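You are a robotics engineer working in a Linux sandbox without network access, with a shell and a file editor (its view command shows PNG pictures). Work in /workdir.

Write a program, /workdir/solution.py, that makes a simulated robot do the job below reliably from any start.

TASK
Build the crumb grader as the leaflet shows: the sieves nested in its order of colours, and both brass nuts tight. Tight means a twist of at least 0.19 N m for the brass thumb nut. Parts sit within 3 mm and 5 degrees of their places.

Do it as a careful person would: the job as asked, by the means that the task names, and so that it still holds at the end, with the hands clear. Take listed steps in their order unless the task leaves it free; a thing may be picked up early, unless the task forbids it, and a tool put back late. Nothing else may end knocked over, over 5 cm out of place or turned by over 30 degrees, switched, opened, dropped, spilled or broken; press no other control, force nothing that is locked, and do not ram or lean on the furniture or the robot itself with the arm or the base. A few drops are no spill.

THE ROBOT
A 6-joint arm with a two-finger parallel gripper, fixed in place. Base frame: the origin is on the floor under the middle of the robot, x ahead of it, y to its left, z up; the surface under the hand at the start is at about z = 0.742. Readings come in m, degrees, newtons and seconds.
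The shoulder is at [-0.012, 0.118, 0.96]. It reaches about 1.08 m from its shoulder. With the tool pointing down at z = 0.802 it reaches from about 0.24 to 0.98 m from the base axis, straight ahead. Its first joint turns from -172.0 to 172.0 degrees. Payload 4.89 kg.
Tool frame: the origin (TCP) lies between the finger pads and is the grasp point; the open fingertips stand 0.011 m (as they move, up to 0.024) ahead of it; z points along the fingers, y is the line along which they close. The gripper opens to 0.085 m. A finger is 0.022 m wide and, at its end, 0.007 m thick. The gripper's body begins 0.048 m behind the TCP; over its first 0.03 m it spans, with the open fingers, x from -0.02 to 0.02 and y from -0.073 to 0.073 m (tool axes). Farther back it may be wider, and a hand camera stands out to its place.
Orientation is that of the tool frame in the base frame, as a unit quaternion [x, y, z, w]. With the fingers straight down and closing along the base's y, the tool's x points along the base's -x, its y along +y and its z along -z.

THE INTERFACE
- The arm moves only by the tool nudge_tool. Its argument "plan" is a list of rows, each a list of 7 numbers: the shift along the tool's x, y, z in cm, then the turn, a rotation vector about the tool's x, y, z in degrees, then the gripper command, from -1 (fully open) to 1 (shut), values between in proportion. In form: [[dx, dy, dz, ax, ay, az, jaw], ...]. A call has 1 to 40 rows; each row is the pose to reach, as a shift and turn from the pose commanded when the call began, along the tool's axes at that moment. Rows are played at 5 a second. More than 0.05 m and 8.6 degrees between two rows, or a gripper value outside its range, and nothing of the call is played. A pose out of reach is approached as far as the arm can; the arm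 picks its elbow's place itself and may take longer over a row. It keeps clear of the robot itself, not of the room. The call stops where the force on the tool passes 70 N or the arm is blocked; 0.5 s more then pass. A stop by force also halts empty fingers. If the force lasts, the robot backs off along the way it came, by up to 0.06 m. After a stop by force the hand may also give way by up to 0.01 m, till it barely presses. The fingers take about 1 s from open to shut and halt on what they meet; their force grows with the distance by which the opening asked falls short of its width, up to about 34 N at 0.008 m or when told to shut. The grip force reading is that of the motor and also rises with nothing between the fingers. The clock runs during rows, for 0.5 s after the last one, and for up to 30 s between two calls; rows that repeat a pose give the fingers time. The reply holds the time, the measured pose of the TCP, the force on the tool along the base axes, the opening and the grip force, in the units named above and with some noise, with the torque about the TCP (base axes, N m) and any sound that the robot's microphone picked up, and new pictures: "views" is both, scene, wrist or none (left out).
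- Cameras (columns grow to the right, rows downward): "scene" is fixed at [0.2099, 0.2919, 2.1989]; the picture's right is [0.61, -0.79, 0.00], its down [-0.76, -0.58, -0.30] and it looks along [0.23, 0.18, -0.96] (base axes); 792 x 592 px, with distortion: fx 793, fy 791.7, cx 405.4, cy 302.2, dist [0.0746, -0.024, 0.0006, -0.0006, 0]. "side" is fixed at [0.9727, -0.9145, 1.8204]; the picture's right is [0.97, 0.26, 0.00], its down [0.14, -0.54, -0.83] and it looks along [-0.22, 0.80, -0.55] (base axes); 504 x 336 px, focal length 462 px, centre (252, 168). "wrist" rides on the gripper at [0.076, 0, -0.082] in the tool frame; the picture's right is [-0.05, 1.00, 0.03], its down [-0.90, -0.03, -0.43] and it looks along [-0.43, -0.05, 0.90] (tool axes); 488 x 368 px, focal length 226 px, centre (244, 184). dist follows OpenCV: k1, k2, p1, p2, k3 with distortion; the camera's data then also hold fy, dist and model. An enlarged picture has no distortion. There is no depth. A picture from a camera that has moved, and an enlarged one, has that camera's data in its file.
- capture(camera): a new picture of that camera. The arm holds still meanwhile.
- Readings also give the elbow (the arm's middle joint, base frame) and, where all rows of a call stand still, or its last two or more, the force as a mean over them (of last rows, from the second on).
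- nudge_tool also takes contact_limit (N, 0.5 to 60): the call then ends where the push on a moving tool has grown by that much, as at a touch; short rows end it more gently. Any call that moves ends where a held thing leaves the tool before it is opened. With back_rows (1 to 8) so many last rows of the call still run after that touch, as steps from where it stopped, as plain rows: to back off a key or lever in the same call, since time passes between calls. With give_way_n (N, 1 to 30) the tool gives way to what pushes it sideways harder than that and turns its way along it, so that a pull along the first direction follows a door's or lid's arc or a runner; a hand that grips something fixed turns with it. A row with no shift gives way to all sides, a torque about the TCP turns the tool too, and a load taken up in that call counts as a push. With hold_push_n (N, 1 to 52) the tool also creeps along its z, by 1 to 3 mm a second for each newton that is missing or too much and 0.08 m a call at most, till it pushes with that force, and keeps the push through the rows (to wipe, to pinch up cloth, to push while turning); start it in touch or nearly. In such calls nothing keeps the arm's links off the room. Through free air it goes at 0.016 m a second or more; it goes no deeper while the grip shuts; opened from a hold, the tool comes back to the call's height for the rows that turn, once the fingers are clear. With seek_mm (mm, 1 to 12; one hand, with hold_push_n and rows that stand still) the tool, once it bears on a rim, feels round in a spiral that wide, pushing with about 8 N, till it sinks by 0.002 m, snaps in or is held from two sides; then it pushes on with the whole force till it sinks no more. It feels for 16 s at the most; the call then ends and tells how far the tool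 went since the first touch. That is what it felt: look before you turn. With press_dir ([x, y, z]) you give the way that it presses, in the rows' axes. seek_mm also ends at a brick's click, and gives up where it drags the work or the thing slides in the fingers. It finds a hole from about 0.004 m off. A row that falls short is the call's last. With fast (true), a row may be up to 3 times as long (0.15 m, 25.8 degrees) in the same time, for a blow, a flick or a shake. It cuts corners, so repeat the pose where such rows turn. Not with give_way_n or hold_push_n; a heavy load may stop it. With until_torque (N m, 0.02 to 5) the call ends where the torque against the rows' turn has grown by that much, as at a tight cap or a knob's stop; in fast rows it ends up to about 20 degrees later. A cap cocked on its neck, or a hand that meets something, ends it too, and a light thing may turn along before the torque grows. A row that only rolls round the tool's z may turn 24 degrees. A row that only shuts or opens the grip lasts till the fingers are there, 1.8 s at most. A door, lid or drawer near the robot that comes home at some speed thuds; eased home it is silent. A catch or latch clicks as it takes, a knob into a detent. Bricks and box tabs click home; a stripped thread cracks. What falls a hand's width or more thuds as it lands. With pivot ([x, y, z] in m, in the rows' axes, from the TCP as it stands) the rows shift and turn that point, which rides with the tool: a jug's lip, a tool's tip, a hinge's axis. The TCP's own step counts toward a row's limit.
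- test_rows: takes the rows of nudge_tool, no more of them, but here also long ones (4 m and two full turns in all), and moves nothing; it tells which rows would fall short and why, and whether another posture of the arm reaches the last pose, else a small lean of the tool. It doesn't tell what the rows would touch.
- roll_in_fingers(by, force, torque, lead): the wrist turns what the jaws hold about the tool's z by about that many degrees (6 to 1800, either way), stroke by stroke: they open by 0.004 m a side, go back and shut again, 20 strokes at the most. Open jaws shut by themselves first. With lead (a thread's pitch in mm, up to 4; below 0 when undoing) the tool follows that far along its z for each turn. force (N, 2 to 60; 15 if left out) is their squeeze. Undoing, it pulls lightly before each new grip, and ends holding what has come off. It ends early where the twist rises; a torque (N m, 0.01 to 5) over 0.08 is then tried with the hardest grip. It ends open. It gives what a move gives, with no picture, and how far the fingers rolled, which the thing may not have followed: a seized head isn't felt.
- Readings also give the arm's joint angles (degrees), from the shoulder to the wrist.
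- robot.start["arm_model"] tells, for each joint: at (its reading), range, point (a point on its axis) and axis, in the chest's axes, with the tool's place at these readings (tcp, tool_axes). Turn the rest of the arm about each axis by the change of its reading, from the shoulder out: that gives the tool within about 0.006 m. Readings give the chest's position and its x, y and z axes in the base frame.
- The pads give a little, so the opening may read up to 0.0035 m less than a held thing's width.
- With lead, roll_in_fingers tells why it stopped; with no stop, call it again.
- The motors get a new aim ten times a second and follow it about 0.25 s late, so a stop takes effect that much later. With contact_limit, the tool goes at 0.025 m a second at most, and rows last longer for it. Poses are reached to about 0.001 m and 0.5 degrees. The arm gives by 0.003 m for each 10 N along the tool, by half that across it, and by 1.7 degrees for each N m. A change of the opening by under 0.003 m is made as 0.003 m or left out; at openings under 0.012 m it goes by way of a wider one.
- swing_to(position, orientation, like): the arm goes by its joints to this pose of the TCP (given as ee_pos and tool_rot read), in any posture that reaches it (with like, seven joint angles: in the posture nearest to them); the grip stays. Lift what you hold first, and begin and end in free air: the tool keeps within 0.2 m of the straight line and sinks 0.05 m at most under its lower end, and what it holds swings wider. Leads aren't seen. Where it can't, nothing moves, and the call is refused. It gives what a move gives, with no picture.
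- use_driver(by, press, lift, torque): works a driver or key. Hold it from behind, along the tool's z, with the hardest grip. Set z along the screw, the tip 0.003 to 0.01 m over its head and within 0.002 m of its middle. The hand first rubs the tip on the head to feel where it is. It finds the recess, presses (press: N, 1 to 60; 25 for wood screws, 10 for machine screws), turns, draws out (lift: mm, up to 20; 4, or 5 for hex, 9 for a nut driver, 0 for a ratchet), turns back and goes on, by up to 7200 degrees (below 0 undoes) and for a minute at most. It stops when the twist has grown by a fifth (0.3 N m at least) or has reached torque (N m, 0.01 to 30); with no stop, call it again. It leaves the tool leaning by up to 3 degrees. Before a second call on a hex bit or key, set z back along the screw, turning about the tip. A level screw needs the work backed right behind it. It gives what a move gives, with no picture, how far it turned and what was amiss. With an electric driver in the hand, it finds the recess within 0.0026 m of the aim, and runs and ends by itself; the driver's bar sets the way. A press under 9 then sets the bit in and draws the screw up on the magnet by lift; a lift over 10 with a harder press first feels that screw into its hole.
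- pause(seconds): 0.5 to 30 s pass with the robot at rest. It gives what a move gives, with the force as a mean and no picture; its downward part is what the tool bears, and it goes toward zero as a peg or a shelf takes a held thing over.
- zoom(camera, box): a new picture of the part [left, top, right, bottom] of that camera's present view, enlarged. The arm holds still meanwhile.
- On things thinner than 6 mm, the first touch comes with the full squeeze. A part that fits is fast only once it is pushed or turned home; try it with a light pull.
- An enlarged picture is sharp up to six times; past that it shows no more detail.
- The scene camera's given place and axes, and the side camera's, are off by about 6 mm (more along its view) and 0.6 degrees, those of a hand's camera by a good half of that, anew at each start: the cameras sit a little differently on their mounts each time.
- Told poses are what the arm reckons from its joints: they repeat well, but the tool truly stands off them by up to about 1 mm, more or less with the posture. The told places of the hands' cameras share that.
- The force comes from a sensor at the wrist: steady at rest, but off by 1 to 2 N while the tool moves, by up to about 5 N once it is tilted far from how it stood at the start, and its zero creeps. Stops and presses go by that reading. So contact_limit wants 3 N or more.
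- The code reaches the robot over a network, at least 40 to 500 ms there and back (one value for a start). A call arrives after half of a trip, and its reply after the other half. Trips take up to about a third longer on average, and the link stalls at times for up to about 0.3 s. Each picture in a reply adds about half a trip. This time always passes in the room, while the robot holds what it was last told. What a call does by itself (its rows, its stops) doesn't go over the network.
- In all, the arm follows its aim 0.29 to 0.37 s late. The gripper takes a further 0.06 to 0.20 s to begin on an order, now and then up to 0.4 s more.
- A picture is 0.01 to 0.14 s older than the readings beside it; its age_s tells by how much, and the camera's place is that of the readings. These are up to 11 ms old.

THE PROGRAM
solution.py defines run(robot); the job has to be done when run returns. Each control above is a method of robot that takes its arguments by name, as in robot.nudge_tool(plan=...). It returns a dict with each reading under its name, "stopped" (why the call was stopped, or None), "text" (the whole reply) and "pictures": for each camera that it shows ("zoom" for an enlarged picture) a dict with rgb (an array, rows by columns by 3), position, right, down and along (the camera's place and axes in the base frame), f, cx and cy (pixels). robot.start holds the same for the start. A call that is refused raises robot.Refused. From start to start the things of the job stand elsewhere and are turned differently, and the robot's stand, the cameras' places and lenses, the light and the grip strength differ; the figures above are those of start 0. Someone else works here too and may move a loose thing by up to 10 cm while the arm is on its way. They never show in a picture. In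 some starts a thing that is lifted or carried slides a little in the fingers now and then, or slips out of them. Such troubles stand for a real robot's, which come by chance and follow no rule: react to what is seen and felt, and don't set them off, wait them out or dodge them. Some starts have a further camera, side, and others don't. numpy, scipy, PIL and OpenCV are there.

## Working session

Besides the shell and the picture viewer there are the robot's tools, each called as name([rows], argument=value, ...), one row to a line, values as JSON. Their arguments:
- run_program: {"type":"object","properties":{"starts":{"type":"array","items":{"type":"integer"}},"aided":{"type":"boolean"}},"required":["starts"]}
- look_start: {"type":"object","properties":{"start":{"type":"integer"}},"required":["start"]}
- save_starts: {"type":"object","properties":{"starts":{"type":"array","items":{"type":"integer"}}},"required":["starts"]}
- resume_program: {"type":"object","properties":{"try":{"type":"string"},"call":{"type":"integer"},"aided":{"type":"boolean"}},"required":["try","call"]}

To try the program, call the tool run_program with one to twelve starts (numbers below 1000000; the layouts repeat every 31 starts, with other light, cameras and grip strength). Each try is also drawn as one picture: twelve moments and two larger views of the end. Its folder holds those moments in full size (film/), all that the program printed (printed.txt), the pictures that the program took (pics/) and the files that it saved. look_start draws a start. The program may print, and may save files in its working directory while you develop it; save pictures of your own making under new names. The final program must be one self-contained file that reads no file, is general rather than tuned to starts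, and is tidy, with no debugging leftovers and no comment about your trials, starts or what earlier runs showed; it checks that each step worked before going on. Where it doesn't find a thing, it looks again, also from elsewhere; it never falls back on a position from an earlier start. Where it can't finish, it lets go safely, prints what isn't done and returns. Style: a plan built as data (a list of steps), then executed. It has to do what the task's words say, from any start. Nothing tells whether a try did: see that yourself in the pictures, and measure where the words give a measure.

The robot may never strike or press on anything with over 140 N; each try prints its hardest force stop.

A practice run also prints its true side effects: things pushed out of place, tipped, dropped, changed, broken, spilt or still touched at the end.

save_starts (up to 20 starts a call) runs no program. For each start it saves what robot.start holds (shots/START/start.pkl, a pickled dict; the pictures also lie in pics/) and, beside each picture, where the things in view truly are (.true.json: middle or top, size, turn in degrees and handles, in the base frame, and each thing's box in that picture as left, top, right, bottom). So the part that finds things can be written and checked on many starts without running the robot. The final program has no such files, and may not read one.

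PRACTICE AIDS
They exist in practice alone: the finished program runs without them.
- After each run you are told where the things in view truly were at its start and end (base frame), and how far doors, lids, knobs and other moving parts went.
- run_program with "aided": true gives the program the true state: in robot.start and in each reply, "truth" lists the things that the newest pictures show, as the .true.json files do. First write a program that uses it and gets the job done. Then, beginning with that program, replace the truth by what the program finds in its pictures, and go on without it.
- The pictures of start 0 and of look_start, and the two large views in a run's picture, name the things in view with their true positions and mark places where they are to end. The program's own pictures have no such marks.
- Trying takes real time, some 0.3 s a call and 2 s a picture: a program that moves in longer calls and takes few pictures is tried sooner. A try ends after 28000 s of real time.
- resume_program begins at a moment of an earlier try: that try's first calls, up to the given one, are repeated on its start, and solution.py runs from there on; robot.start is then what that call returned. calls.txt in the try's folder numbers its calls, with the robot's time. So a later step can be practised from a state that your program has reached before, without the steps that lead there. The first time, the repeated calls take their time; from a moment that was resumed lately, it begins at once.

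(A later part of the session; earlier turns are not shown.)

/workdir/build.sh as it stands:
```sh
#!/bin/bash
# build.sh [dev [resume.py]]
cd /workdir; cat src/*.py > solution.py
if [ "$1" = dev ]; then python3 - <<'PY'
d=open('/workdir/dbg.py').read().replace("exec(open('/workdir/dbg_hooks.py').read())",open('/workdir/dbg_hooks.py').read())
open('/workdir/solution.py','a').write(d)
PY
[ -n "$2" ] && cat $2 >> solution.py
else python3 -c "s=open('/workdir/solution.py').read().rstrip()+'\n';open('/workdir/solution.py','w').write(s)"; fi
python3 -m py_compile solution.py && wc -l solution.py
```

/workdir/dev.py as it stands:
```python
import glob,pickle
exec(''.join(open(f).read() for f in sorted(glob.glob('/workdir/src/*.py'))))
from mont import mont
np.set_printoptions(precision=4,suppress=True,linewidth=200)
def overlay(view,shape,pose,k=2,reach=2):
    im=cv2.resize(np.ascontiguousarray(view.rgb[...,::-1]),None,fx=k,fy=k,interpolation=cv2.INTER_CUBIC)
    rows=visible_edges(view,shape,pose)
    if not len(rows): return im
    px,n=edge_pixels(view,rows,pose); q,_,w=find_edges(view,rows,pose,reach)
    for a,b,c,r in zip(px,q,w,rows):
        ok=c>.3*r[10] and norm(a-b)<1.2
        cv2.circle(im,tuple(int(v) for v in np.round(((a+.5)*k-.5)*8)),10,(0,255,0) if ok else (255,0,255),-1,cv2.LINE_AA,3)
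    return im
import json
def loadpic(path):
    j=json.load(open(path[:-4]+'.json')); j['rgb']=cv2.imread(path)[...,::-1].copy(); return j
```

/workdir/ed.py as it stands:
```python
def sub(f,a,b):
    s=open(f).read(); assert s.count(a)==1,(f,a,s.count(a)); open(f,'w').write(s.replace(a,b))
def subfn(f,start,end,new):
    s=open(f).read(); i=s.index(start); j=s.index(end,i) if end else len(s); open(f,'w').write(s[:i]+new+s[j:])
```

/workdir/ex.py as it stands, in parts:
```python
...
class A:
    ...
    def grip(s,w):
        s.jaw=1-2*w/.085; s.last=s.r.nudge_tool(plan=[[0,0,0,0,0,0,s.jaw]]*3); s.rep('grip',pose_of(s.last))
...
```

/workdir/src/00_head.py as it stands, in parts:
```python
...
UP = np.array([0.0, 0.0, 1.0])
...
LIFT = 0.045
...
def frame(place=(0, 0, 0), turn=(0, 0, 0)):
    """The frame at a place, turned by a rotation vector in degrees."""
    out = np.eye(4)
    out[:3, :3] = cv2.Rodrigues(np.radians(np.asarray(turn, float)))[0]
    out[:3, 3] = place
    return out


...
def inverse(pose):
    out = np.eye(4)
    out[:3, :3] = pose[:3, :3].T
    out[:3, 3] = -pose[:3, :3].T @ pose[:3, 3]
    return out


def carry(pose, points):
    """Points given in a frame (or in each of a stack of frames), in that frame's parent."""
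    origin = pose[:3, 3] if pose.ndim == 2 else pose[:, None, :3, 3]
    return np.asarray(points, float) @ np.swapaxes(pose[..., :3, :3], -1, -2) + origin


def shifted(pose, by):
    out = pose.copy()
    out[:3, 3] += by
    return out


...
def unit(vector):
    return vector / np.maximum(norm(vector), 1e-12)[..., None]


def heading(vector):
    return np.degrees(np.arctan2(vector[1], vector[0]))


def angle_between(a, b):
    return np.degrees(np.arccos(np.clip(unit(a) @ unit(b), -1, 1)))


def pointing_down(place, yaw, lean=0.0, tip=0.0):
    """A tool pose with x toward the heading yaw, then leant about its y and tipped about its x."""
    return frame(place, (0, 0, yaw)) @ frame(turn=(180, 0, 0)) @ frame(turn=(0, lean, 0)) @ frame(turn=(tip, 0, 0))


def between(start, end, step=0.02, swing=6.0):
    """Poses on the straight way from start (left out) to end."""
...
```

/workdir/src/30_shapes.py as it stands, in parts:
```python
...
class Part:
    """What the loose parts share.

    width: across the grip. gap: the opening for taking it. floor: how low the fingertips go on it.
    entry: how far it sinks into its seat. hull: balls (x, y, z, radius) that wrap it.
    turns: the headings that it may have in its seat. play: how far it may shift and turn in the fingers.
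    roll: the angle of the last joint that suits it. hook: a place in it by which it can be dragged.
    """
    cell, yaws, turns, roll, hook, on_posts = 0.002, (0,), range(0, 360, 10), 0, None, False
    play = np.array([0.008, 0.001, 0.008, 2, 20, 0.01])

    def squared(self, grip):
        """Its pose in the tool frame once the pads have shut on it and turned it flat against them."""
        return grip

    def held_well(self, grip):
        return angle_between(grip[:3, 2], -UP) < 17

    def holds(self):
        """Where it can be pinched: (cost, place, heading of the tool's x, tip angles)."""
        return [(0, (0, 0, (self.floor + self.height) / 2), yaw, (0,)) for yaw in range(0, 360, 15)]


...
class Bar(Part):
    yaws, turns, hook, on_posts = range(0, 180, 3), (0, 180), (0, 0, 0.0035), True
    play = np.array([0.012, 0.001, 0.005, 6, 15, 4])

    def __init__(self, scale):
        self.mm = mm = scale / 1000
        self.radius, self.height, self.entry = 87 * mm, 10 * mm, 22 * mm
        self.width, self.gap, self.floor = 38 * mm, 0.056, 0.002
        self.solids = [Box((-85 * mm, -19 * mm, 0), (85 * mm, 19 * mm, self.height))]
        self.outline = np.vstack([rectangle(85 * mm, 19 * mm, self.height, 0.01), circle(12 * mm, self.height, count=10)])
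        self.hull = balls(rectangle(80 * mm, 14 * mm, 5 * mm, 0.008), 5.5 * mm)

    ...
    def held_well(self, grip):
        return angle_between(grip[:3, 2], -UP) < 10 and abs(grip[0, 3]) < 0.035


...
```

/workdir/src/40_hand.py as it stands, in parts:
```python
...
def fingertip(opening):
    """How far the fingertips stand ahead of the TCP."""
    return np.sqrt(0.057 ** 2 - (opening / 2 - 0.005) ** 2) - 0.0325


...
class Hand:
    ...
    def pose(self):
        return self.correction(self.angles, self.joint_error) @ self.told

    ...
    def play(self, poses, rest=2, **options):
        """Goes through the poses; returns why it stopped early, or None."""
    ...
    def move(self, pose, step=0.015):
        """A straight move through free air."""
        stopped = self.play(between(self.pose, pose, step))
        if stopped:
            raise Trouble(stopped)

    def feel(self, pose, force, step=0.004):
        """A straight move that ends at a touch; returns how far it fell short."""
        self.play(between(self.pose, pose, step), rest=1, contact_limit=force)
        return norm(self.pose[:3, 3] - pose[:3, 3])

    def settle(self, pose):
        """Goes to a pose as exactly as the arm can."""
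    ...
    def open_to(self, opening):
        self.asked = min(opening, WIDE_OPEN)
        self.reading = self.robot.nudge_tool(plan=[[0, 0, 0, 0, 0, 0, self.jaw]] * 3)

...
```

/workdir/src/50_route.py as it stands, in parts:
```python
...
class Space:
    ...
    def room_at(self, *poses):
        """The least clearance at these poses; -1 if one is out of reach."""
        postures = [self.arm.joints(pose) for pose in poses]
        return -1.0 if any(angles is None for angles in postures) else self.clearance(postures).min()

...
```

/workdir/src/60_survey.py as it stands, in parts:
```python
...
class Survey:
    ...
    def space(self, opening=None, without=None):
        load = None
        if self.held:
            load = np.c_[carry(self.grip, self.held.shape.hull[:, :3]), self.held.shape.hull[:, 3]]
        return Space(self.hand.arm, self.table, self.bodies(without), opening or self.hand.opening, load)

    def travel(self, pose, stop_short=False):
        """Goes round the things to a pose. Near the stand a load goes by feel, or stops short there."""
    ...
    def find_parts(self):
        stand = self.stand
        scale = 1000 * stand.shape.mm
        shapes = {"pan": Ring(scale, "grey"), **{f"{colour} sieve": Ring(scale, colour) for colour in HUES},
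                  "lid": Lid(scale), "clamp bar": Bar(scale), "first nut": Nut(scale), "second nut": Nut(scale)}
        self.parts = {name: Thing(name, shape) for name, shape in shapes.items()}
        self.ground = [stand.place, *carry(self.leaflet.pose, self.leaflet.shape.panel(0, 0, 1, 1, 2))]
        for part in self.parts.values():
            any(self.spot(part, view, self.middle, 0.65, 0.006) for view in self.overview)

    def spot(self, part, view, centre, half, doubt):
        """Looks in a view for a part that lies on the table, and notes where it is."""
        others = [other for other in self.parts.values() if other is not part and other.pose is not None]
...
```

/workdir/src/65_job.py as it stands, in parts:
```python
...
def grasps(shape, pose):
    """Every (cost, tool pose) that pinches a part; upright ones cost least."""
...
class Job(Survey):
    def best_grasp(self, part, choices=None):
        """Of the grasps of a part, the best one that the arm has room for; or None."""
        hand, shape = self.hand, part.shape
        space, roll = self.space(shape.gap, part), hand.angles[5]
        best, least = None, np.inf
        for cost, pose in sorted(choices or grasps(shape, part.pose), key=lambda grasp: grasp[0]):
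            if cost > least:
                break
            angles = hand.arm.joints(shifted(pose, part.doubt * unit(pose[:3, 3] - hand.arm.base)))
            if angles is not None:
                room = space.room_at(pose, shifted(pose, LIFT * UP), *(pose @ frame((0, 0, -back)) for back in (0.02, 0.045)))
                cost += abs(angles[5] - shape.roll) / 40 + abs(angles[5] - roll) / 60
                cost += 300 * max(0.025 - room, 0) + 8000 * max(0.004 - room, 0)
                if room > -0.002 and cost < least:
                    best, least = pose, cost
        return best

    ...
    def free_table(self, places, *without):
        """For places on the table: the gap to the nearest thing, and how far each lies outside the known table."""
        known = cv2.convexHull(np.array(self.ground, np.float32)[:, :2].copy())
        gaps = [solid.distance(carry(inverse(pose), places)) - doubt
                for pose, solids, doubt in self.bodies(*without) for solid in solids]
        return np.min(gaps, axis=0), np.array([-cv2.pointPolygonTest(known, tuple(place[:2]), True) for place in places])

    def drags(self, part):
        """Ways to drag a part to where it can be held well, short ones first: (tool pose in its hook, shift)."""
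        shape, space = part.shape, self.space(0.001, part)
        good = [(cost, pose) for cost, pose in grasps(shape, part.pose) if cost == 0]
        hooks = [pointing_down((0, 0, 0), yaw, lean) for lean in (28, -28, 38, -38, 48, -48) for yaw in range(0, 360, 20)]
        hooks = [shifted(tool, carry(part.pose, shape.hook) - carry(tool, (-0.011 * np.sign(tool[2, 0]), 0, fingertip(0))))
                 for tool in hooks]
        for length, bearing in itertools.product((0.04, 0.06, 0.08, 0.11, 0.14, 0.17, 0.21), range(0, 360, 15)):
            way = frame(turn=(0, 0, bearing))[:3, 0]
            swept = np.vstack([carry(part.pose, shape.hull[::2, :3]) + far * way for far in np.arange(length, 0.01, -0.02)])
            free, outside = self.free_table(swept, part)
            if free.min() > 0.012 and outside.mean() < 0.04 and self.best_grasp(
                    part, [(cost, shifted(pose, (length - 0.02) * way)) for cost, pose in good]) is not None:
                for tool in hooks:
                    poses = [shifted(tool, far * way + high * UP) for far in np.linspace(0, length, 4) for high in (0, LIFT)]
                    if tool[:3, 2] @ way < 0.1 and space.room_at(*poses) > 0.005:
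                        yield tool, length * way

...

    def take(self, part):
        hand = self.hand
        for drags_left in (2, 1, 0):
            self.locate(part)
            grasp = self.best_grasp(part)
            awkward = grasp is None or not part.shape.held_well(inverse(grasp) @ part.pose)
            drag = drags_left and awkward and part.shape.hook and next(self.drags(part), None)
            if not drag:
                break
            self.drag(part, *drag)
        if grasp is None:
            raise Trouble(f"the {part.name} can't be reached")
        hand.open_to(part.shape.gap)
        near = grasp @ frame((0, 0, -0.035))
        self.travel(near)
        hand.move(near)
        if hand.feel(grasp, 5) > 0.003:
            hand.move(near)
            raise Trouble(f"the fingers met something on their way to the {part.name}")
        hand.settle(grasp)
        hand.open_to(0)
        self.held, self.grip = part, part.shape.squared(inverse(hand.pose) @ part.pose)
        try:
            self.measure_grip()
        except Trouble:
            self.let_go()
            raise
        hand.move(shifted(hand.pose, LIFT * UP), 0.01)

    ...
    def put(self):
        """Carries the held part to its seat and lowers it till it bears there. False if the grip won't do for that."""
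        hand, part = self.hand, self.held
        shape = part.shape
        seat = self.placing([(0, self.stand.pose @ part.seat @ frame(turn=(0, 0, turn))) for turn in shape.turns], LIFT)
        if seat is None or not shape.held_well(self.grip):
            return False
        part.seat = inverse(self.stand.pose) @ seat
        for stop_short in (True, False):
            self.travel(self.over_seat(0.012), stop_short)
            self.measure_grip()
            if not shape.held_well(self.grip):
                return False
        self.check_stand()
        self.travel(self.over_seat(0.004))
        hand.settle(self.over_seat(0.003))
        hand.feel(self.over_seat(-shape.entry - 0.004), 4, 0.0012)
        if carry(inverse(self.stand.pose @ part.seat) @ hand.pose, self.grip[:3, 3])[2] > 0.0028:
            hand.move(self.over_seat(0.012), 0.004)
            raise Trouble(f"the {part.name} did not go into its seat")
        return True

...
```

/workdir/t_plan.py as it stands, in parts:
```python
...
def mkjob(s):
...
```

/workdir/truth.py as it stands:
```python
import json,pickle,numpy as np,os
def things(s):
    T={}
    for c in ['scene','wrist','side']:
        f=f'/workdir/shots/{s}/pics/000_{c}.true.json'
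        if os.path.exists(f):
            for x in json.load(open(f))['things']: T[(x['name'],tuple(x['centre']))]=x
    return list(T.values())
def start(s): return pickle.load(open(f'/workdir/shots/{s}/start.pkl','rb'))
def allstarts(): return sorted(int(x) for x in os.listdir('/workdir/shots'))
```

```bash
cd /workdir; python3 - <<'E'
from ed import *
f='src/30_shapes.py'
sub(f,'''    entry: how far it sinks into its seat. hull: balls (x, y, z, radius) that wrap it.
''','''    entry: how far it sinks into its seat. fall: how far short of its seat it may be let go.
    hull: balls (x, y, z, radius) that wrap it. on_posts: whether the posts fix its place on the stand.
''')
sub(f,"    cell, yaws, turns, roll, hook, on_posts = 0.002, (0,), range(0, 360, 10), 0, None, False\n","    cell, yaws, turns, roll = 0.002, (0,), range(0, 360, 10), 0\n    fall, hook, on_posts = 0.0028, None, False\n")
sub(f,"    yaws, turns, hook, on_posts = range(0, 180, 3), (0, 180), (0, 0, 0.0035), True\n","    yaws, turns = range(0, 180, 3), (0, 180)\n    fall, hook, on_posts = 0.008, (0, 0, 0.0035), True\n")
sub('src/65_job.py',"self.grip[:3, 3])[2] > 0.0028:","self.grip[:3, 3])[2] > shape.fall:")
E
cat t_plan.py; cat src/10_kin.py; ls shots/26 shots/26/pics; ls shots | tr '\n' ' '
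```

```text
from dev import *
from truth import *
import sys,time,os
class R: pass
def mkjob(s):
    r=R(); r.start=start(s); j=Job(r); T=things(s); st=[t for t in T if t['name']=='sieve stand'][0]; z0=st['foot_top_z'][0]; sc=st['size'][0]/.19
    P=lambda t:frame((*t['centre'][:2],z0),(0,0,t['yaw']))
    j.table=j.middle[2]=z0; j.stand=Thing('stand',Stand(sc),P(st),0)
    f=f'/tmp/leaf{s}.pkl'
    if not os.path.exists(f):
        j.overview=[View(start(k)['pictures']['scene']) for k in allstarts() if k%31==s][:2]; j.locate_leaflet(.008); pickle.dump((j.leaflet.shape.width,j.leaflet.pose),open(f,'wb'))
    w,p=pickle.load(open(f,'rb')); j.leaflet=Thing('l',Leaflet(w),p,.008)
    for name,sh in [('bottom pan',Ring(sc,'grey'))]+[(c+' sieve',Ring(sc,c)) for c in list(HUES)[::-1]]+[('sieve lid',Lid(sc)),('clamp bar',Bar(sc)),('brass thumb nut',Nut(sc))]:
        for i,t in enumerate(t for t in T if t['name']==name): j.parts[name+str(i)]=Thing(name,sh,P(t))
    j.ground=[p.place for p in j.parts.values()]
    return j
if __name__=='__main__':
  for s in map(int,sys.argv[1:]):
    j=mkjob(s); out=[]; t0=time.time()
    for p in j.parts.values():
        try:
            g=j.best_grasp(p); sl=angle_between(g[:3,2],-UP); room=j.space(p.shape.gap,p).room_at(g); G=inverse(g)@p.pose
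            if sl>1 or room<.006 or isinstance(p.shape,Bar) and abs(G[0,3])>.03: out.append('%s lean%.0f tip%.0f room%.0f q6 %.0f'%(p.name[:9],np.degrees(np.arcsin(g[2,0])),np.degrees(np.arcsin(g[2,1])),room*1000,j.hand.arm.joints(g)[5])+(' off%.0f skew%.0f'%(G[0,3]*1000,np.degrees(np.arcsin(G[1,0]))) if isinstance(p.shape,Bar) else '')+(' ctrz %.0f'%(1000*((g@p.shape.squared(G))[2,3]-j.table)) if isinstance(p.shape,Ring) else ''))
        except Trouble as e: out.append('!!'+str(e))
        p.pose=None
    print(s,' | '.join(out),'%.0fs'%(time.time()-t0),flush=True)
# ---------------------------------------------------------------- the arm's kinematics

class Arm:
    """Closed-form kinematics, elbow up. Joints: base, shoulder, elbow, three of the wrist (degrees)."""

    def __init__(self, start):
        model = start["arm_model"]
        base, shoulder, _, elbow, wrist, cross, flange = np.array(model["point"])
        sideways = np.array(model["axis"][1])
        self.base = base + start["chest position"]
        self.shoulder_side = (shoulder - base) @ sideways
        self.elbow_side = (elbow - base) @ sideways
        self.tool_side = (cross - base) @ sideways
        self.upper = norm(elbow - base - self.elbow_side * sideways)
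        self.fore = norm(wrist - elbow)
        self.ahead = abs((flange - cross) @ model["axis"][5])
        self.hand = (model["tcp"] - cross) @ model["axis"][6]
        self.limits = np.delete(np.array(model["range"]), 2, axis=0) + [4, -4]
        self.limits[2] = 14, 148
        self.limits[4] = 35, 145

    def joints(self, pose):
        """The joint angles for a tool pose, or None where it is out of reach."""
        centre = pose[:3, 3] - self.hand * pose[:3, 2] - self.base
        radius = norm(centre[:2])
        if radius < 0.27:
            return None
        swing = np.arctan2(centre[1], centre[0]) - np.arcsin(self.tool_side / radius)
        plane = np.array([[np.cos(swing), np.sin(swing), 0], [-np.sin(swing), np.cos(swing), 0], UP])
        x, y, z = (plane @ pose[:3, :3]).T
        link = unit(np.array([-z[2], 0, z[0]]))
        out, _, high = plane @ centre - self.ahead * link
        bend = (out ** 2 + high ** 2 - self.upper ** 2 - self.fore ** 2) / (2 * self.upper * self.fore)
        if abs(bend) > 1:
            return None
        elbow = np.arccos(bend)
        shoulder = np.arctan2(out, high) - np.arctan2(self.fore * np.sin(elbow), self.upper + self.fore * bend)
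        pitch = np.arctan2(-link[2], link[0])
        angles = np.degrees([swing, shoulder, elbow, shoulder + elbow - pitch,
                             np.arccos(np.clip(z[1], -1, 1)), np.arctan2(y @ link, -x @ link)])
        return angles if np.all((angles > self.limits[:, 0]) & (angles < self.limits[:, 1])) else None

    def chain(self, angles):
        """The tool pose and the corners of the arm's links for these joint angles."""
        swing, shoulder, elbow, wrist, side, roll = np.radians(angles)
        out, across = np.array([np.cos(swing), np.sin(swing), 0]), np.array([-np.sin(swing), np.cos(swing), 0])
        pitch = shoulder + elbow - wrist
        upper = self.base + self.upper * (np.sin(shoulder) * out + np.cos(shoulder) * UP)
        fore = upper + self.fore * (np.sin(shoulder + elbow) * out + np.cos(shoulder + elbow) * UP)
        link = np.cos(pitch) * out - np.sin(pitch) * UP
        under = -np.sin(pitch) * out - np.cos(pitch) * UP
        z = np.sin(side) * under + np.cos(side) * across
        y = np.sin(side) * across - np.cos(side) * under
        centre = fore + self.tool_side * across + self.ahead * link
        pose = np.eye(4)
        pose[:3] = np.c_[np.sin(roll) * y - np.cos(roll) * link, np.cos(roll) * y + np.sin(roll) * link,
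                         z, centre + self.hand * z]
        return pose, [upper + self.shoulder_side * across, upper + self.elbow_side * across,
                      fore + self.elbow_side * across, fore + self.tool_side * across, centre]


shots/26:
pics
start.pkl

shots/26/pics:
000_scene.json
000_scene.png
000_scene.true.json
000_side.json
000_side.png
000_side.true.json
000_wrist.json
000_wrist.png
000_wrist.true.json
0 1 10 1000 100009 11 12 123456 13 14 15 16 17 18 19 2 20 200010 2001 21 22 23 24 25 26 27 28 29 3 30 300011 3002 31 32 33 34 35 36 37 38 39 4 400012 4003 5 500013 5004 6 600014 60005 7 700015 70006 8 800016 80007 9 900017 90008 999998 
```

View /workdir/runs/018_start26/film.png

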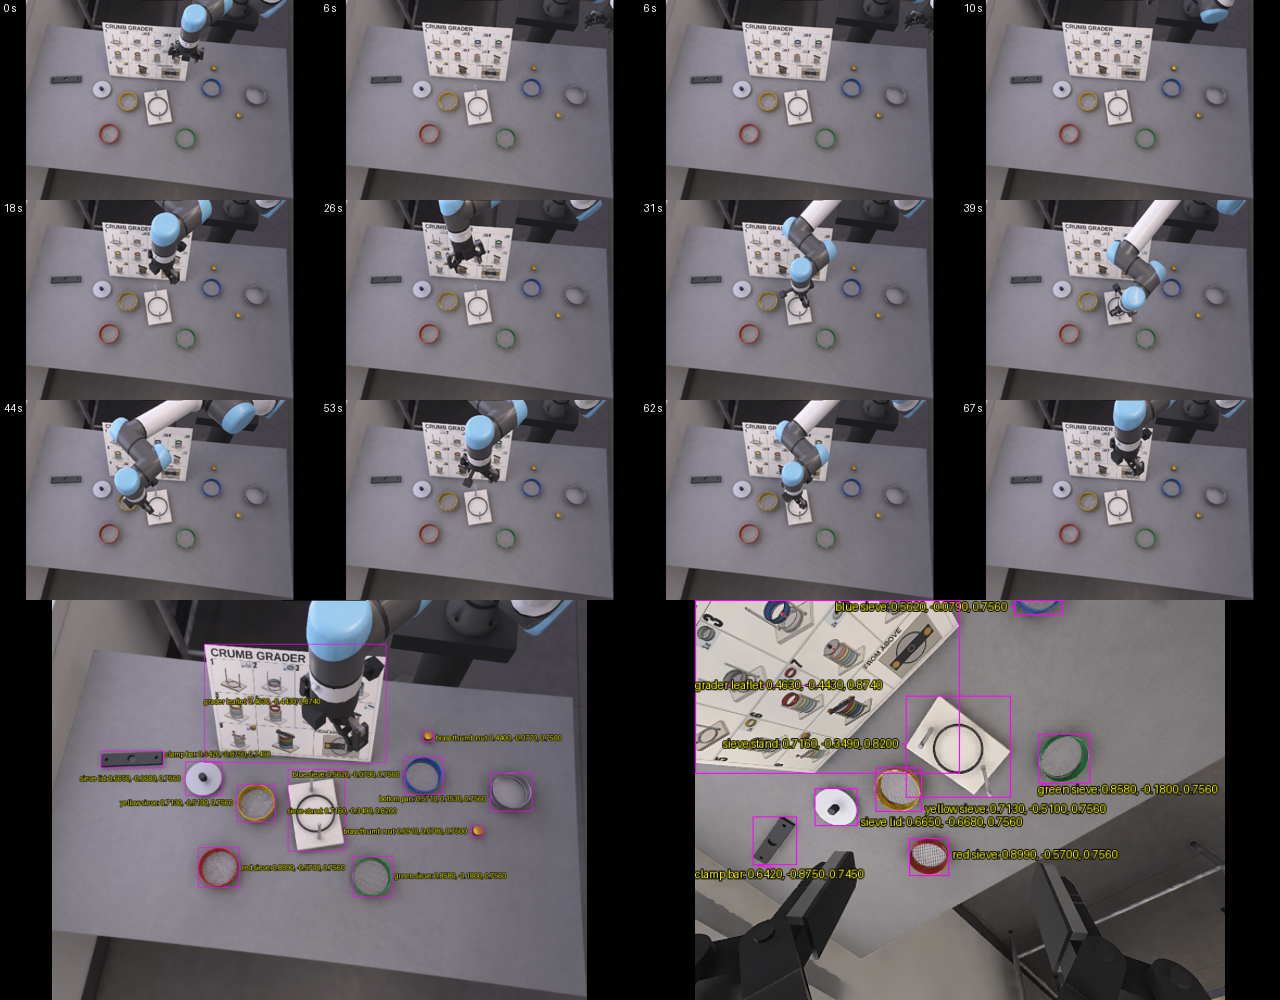

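```bash
cd /workdir && export OPENBLAS_NUM_THREADS=1 && cat > t_tmp.py <<'E'
from t_plan import *
np.set_printoptions(precision=3,suppress=True)
j=mkjob(26)
for n,p in j.parts.items():
    if 'bar' not in n and 'nut' not in n: p.pose=None
part=j.parts['clamp bar0']; print(part.place,heading(part.pose[:3,0]),j.hand.arm.base,j.leaflet.place,heading(j.leaflet.pose[:3,0]),j.leaflet.shape.width, j.hand.arm.limits)
print([k for k in allstarts() if k%31==26])
sp=j.space(0.001,part)
for along in (0,0.067,-0.067):
  for lean in (28,38,48,54,60,66):
    row=[]
    for sg in (1,-1):
      for yaw in range(0,360,5):
        tool=pointing_down((0,0,0),yaw,sg*lean)
        tool=shifted(tool,carry(part.pose,(along,0,.0035))-carry(tool,(-0.011*np.sign(tool[2,0]),0,fingertip(0))))
        r=sp.room_at(tool,shifted(tool,LIFT*UP))
        if r>-0.01: row.append('%d/%d:%.0f'%(sg,heading(tool[:3,2]),1000*r))
    print(along,lean,' '.join(row))
E
python3 t_tmp.py
```

```text
[ 0.642 -0.875  0.741] 102.0 [0.06 0.   0.96] [ 0.563 -0.449  0.741] 94.40898296057279 0.42069403050693405 [[-166.  166.]
 [ -91.  108.]
 [  14.  148.]
 [ -62.  269.]
 [  35.  145.]
 [-171.  171.]]
[26, 3002]
0 28 
0 38 
0 48 
0 54 1/-30:-8 -1/-29:-9
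0 60 
0 66 
0.067 28 
0.067 38 
0.067 48 1/0:-5 1/4:3 -1/0:-5 -1/4:3
0.067 54 1/0:15 1/4:21 1/-19:-5 1/-14:4 1/-10:7 1/-5:11 -1/-20:-9 -1/-15:-9 -1/-9:-9 -1/-4:-9 -1/0:-9 -1/4:-9
0.067 60 1/-19:-5 1/-14:6 1/-10:13 1/-5:13
0.067 66 
-0.067 28 
-0.067 38 
-0.067 48 
-0.067 54 
-0.067 60 
-0.067 66 
```

```bash
cd /workdir && export OPENBLAS_NUM_THREADS=1 && python3 - <<'E'
from ed import *
f='src/30_shapes.py'
sub(f,"hook: a place in it by which it can be dragged.","hooks: places in or on it by which it can be dragged.")
sub(f,"    fall, hook, on_posts = 0.0028, None, False\n","    fall, hooks, on_posts = 0.0028, (), False\n")
sub(f,"    fall, hook, on_posts = 0.008, (0, 0, 0.0035), True\n","    fall, on_posts = 0.008, True\n")
sub(f,"        self.width, self.gap, self.floor = 38 * mm, 0.056, 0.002\n","        self.width, self.gap, self.floor = 38 * mm, 0.056, 0.002\n        self.hooks = [(0, 0, 0.0035)] + [(along * mm, 0, self.height) for along in (45, -45, 70, -70)]\n")
f='src/65_job.py'
subfn(f,"    def drags(self, part):","    def take(self, part):",'''    def shifts(self, part):
        """Shifts over free table that bring a part to where it can be held well, short ones first."""
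        good = [(cost, pose) for cost, pose in grasps(part.shape, part.pose) if cost == 0]
        for length, bearing in itertools.product((0.04, 0.06, 0.08, 0.11, 0.14, 0.17, 0.2, 0.23), range(0, 360, 15)):
            way = frame(turn=(0, 0, bearing))[:3, 0]
            swept = [carry(part.pose, part.shape.hull[::2, :3]) + far * way for far in np.arange(length, 0.01, -0.02)]
            free, outside = self.free_table(np.vstack(swept), part)
            moved = [(cost, shifted(pose, (length - 0.02) * way)) for cost, pose in good]
            if free.min() > 0.012 and outside.mean() < 0.04 and self.best_grasp(part, moved) is not None:
                yield length * way

    def drags(self, part):
        """Ways to drag a part with the shut fingertips: (tool pose at one of its hooks, shift)."""
        space, shifts = self.space(0.001, part), list(self.shifts(part))
        leant = [pointing_down((0, 0, 0), yaw, lean) for lean in (28, -28, 38, -38, 48, -48, 55) for yaw in range(0, 360, 10)]
        for hook in part.shape.hooks:
            tools = [shifted(tool, carry(part.pose, hook) - carry(tool, (-0.011 * np.sign(tool[2, 0]), 0, fingertip(0))))
                     for tool in leant]
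            for shift, tool in itertools.product(shifts, [tool for tool in tools if space.room_at(tool) > 0.005]):
                poses = [shifted(tool, share * shift + high * UP) for share in np.linspace(0, 1, 6) for high in (0, LIFT)]
                if tool[:3, 2] @ unit(shift) < 0.1 and space.room_at(*poses) > 0.005:
                    yield tool, shift

    def drag(self, part, tool, shift):
        """Drags a part by a hole in it or, pressing lightly, by its top."""
        hand = self.hand
        hand.open_to(0)
        self.travel(shifted(tool, LIFT * UP))
        hand.settle(shifted(tool, 0.015 * UP))
        if hand.feel(tool, 4, 0.002) < 0.003:
            if carry(tool, [(x, 0, fingertip(0)) for x in (-0.011, 0.011)])[:, 2].min() < self.table + 0.007:
                hand.feel(shifted(tool, shift), 10)
            else:
                poses = [hand.pose] * 5 + between(hand.pose, shifted(hand.pose, shift), 0.008)
                hand.play(poses, hold_push_n=7, press_dir=(-tool[2, :3]).tolist())
            part.pose, part.doubt = shifted(part.pose, (hand.pose - tool)[:3, 3] * [1, 1, 0]), 0.006
        hand.move(shifted(hand.pose, LIFT * UP), 0.01)

''')
sub(f,"part.shape.hook and","part.shape.hooks and")
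f='src/60_survey.py'
sub(f,'''            any(self.spot(part, view, self.middle, 0.65, 0.006) for view in self.overview)
''','''            any(self.spot(part, view, self.middle, 0.65, 0.006) for view in self.overview)
        beside_leaflet = carry(inverse(self.leaflet.pose), self.ground) * [1, 0, 0] + [0, 0.3 * self.leaflet.shape.width, 0]
        self.ground += list(carry(self.leaflet.pose, beside_leaflet))
''')
sub('t_plan.py',"    return j\n","    j.ground+=list(carry(j.leaflet.pose,carry(inverse(j.leaflet.pose),j.ground)*[1,0,0]+[0,.126,0]))\n    return j\n")
E
cat > t_drag.py <<'E'
from t_plan import *
np.set_printoptions(precision=3,suppress=True)
for s in map(int,sys.argv[1:]):
    j=mkjob(s); out=[]
    for n,p in j.parts.items():
        p.doubt=0.001
        g=j.best_grasp(p)
        if g is None and 'bar' not in n: out.append('!! '+n)
        if 'bar' in n and (g is None or not p.shape.held_well(inverse(g)@p.pose)):
            t0=time.time(); d=next(j.drags(p),None)
            out.append('bar grasp %s drag %s %.1fs'%(g is not None, d and (carry(inverse(p.pose),d[0][:3,3]),round(angle_between(d[0][:3,2],-UP)),round(heading(d[0][:3,2])),d[1]),time.time()-t0))
        p.pose=None
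    if out: print(s,out,flush=True)
E
python3 t_drag.py $(seq 0 30)
```

```text
3 ['bar grasp False drag (array([0.001, 0.001, 0.03 ]), 28, 20, array([-0.057, -0.057,  0.   ])) 0.3s']
4 ['bar grasp True drag (array([ 0.001, -0.001,  0.03 ]), 28, 0, array([-0.08,  0.  ,  0.  ])) 0.3s']
7 ['bar grasp True drag (array([0.002, 0.   , 0.03 ]), 28, 60, array([-0.106,  0.028,  0.   ])) 0.3s']
8 ['bar grasp True drag (array([0.002, 0.001, 0.03 ]), 28, 10, array([-0.14,  0.  ,  0.  ])) 0.2s']
13 ['bar grasp False drag (array([-0.001, -0.002,  0.03 ]), 28, 30, array([-0.078, -0.078,  0.   ])) 0.2s']
17 ['bar grasp True drag (array([0.002, 0.001, 0.03 ]), 28, 30, array([-0.078, -0.078,  0.   ])) 0.3s']
18 ['bar grasp True drag (array([-0.001, -0.001,  0.03 ]), 28, 20, array([-0.057, -0.057,  0.   ])) 0.2s']
21 ['bar grasp True drag (array([0.002, 0.   , 0.03 ]), 28, 10, array([-0.106, -0.028,  0.   ])) 0.2s']
23 ['bar grasp True drag (array([-0.001,  0.001,  0.03 ]), 28, 20, array([-0.095, -0.055,  0.   ])) 0.3s']
24 ['bar grasp True drag (array([-0.001,  0.001,  0.03 ]), 28, 20, array([-0.057, -0.057,  0.   ])) 0.3s']
25 ['bar grasp True drag (array([0.001, 0.001, 0.03 ]), 28, 0, array([-0.052, -0.03 ,  0.   ])) 0.3s']
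26 ['bar grasp False drag None 0.3s']
30 ['bar grasp False drag (array([0.   , 0.002, 0.03 ]), 28, 10, array([-0.164, -0.044,  0.   ])) 0.2s']
```

```bash
cd /workdir && export OPENBLAS_NUM_THREADS=1 && cat > t_tmp.py <<'E'
from t_plan import *
np.set_printoptions(precision=3,suppress=True)
j=mkjob(26)
for n,p in j.parts.items():
    if 'bar' not in n and 'nut' not in n: p.pose=None
part=j.parts['clamp bar0']; part.doubt=.001
print(start(26)['arm_model']['range'])
sp=j.space(0.001,part); so=j.space(.056,part)
good=[(c,p) for c,p in grasps(part.shape,part.pose) if part.shape.held_well(inverse(p)@part.pose)]
allg=list(grasps(part.shape,part.pose))
for L in (0.08,.14,.17,.2,.23,.27):
  for b in range(120,211,15):
    way=frame(turn=(0,0,b))[:3,0]
    swept=np.vstack([carry(part.pose,part.shape.hull[::2,:3])+far*way for far in np.arange(L,0.01,-0.02)]); free,out=j.free_table(swept,part)
    r0=max(so.room_at(shifted(p,(L-.02)*way)) for c,p in good if c==0); r1=max(so.room_at(shifted(p,(L-.02)*way)) for c,p in good)
    rr=[]
    for yaw in range(-20,21,10):
        tool=pointing_down((0,0,0),yaw,55); tool=shifted(tool,carry(part.pose,(.067,0,.01))-carry(tool,(-0.011*np.sign(tool[2,0]),0,fingertip(0))))
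        rr.append(round(1000*sp.room_at(*[shifted(tool,s*L*way+h*UP) for s in np.linspace(0,1,6) for h in (0,LIFT)])))
    print(L,b,'free %.3f out %.3f r0 %.3f r1 %.3f'%(free.min(),out.mean(),r0,r1),rr)
E
python3 t_tmp.py
```

```text
[[-170.0, 170.0], [-95.0, 112.0], [0.0, 0.0], [2.0, 164.0], [-66.0, 273.0], [-170.0, 170.0], [-175.0, 175.0]]
0.08 120 free 0.064 out -0.037 r0 -1.000 r1 -1.000 [-55, -34, -12, -1000, -1000]
0.08 135 free 0.075 out -0.032 r0 -1.000 r1 -1.000 [-40, -15, 6, -1000, -1000]
0.08 150 free 0.090 out -0.023 r0 -1.000 r1 -1.000 [-28, 0, 16, -1000, -1000]
0.08 165 free 0.109 out -0.013 r0 -1.000 r1 -1.000 [-16, 9, 16, -1000, -1000]
0.08 180 free 0.129 out -0.000 r0 -1.000 r1 -1.000 [-8, 9, 16, -1000, -1000]
0.08 195 free 0.141 out 0.013 r0 -1.000 r1 -1.000 [-6, 9, 16, -1000, -1000]
0.08 210 free 0.147 out 0.025 r0 -1.000 r1 -1.000 [-6, 9, 16, -1000, -1000]
0.14 120 free 0.009 out -0.058 r0 -1.000 r1 -0.021 [-53, -34, -20, -1000, -1000]
0.14 135 free 0.029 out -0.047 r0 -1.000 r1 -0.017 [-41, -15, 4, -1000, -1000]
0.14 150 free 0.056 out -0.032 r0 -1.000 r1 -0.015 [-27, 0, 16, -1000, -1000]
0.14 165 free 0.089 out -0.017 r0 -1.000 r1 -0.018 [-15, 9, 16, -1000, -1000]
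0.14 180 free 0.125 out 0.000 r0 -1.000 r1 -1.000 [-8, 9, 16, -1000, -1000]
0.14 195 free 0.141 out 0.019 r0 -1.000 r1 -1.000 [-6, 9, 16, -1000, -1000]
0.14 210 free 0.147 out 0.038 r0 -1.000 r1 -1.000 [-6, 9, 16, -1000, -1000]
0.17 120 free -0.007 out -0.068 r0 -0.031 r1 -0.015 [-54, -31, -25, -1000, -1000]
0.17 135 free 0.006 out -0.052 r0 -0.023 r1 -0.014 [-39, -18, -10, -1000, -1000]
0.17 150 free 0.039 out -0.034 r0 -0.014 r1 -0.014 [-25, 0, 16, -1000, -1000]
0.17 165 free 0.079 out -0.016 r0 -1.000 r1 -0.017 [-16, 9, 16, -1000, -1000]
0.17 180 free 0.122 out 0.003 r0 -1.000 r1 -0.015 [-8, 9, 16, -1000, -1000]
0.17 195 free 0.142 out 0.023 r0 -1.000 r1 -1.000 [-6, 9, 16, -1000, -1000]
0.17 210 free 0.149 out 0.047 r0 -1.000 r1 -1.000 [-6, 9, -1000, -1000, -1000]
0.2 120 free -0.007 out -0.068 r0 -0.054 r1 -0.019 [-62, -40, -32, -1000, -1000]
0.2 135 free -0.007 out -0.049 r0 -0.050 r1 -0.014 [-35, -17, -16, -1000, -1000]
0.2 150 free 0.022 out -0.029 r0 -0.040 r1 -0.015 [-26, 2, 16, -1000, -1000]
0.2 165 free 0.069 out -0.011 r0 -1.000 r1 -0.004 [-16, 9, 16, -1000, -1000]
0.2 180 free 0.120 out 0.007 r0 -1.000 r1 -0.011 [-7, 9, 16, -1000, -1000]
0.2 195 free 0.141 out 0.028 r0 -1.000 r1 -1.000 [-6, 9, 16, -1000, -1000]
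0.2 210 free 0.147 out 0.051 r0 -1.000 r1 -1.000 [-6, 9, -1000, -1000, -1000]
0.23 120 free -0.007 out -0.072 r0 -0.052 r1 -0.022 [-72, -61, -42, -1000, -1000]
0.23 135 free -0.007 out -0.048 r0 -0.051 r1 -0.014 [-44, -37, -28, -1000, -1000]
0.23 150 free 0.005 out -0.025 r0 -0.065 r1 -0.022 [-27, 1, 10, -1000, -1000]
0.23 165 free 0.059 out -0.005 r0 -0.014 r1 0.008 [-16, 9, 16, -1000, -1000]
0.23 180 free 0.118 out 0.014 r0 -1.000 r1 0.018 [-6, 9, 16, -1000, -1000]
0.23 195 free 0.142 out 0.035 r0 -1.000 r1 -1.000 [-6, 9, 16, -1000, -1000]
0.23 210 free 0.149 out 0.061 r0 -1.000 r1 -1.000 [-6, 9, -1000, -1000, -1000]
0.27 120 free -0.007 out -0.070 r0 -0.046 r1 -0.035 [-73, -72, -67, -1000, -1000]
0.27 135 free -0.008 out -0.041 r0 -0.064 r1 -0.038 [-40, -32, -26, -1000, -1000]
0.27 150 free -0.008 out -0.015 r0 -0.042 r1 -0.011 [-28, -1, -1, -1000, -1000]
0.27 165 free 0.048 out 0.007 r0 -0.005 r1 0.032 [-15, 9, 16, -1000, -1000]
0.27 180 free 0.116 out 0.026 r0 -1.000 r1 0.037 [-6, 9, 16, -1000, -1000]
0.27 195 free 0.142 out 0.046 r0 -1.000 r1 -1.000 [-6, 9, 16, -1000, -1000]
0.27 210 free 0.149 out 0.072 r0 -1.000 r1 -1.000 [-6, -1000, -1000, -1000, -1000]
```

```bash
cd /workdir && export OPENBLAS_NUM_THREADS=1 && python3 - <<'E'
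from ed import *
f='src/65_job.py'
subfn(f,"    def shifts(self, part):","    def drags(self, part):",'''    def shifts(self, part):
        """Shifts over free table that bring a part to where it can be held well: short ones to the best grip first."""
        fair = [(cost, pose) for cost, pose in grasps(part.shape, part.pose) if part.shape.held_well(inverse(pose) @ part.pose)]
        lengths = 0.04, 0.06, 0.08, 0.11, 0.14, 0.17, 0.21, 0.26
        for limit, length, bearing in itertools.product((0, np.inf), lengths, range(0, 360, 15)):
            way = frame(turn=(0, 0, bearing))[:3, 0]
            swept = [carry(part.pose, part.shape.hull[::2, :3]) + far * way for far in np.arange(length, 0.01, -0.02)]
            free, outside = self.free_table(np.vstack(swept), part)
            moved = [(cost, shifted(pose, (length - 0.02) * way)) for cost, pose in fair if cost <= limit]
            if free.min() > 0.012 and outside.mean() < 0.04 and self.best_grasp(part, moved) is not None:
                yield length * way

''')
sub(f,"for drags_left in (2, 1, 0):","for drags_left in (3, 2, 1, 0):")
sub(f,"sorted(choices or grasps(shape, part.pose),","sorted(grasps(shape, part.pose) if choices is None else choices,")
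E
python3 t_drag.py 26 30 3; ./build.sh dev
```

```text
26 ['bar grasp False drag (array([0.046, 0.013, 0.033]), 55, 0, array([-0.251,  0.067,  0.   ])) 0.8s']
30 ['bar grasp False drag (array([0.   , 0.002, 0.03 ]), 28, 10, array([-0.164, -0.044,  0.   ])) 0.5s']
3 ['bar grasp False drag (array([0.001, 0.001, 0.03 ]), 28, 20, array([-0.057, -0.057,  0.   ])) 0.7s']
1904 solution.py
```

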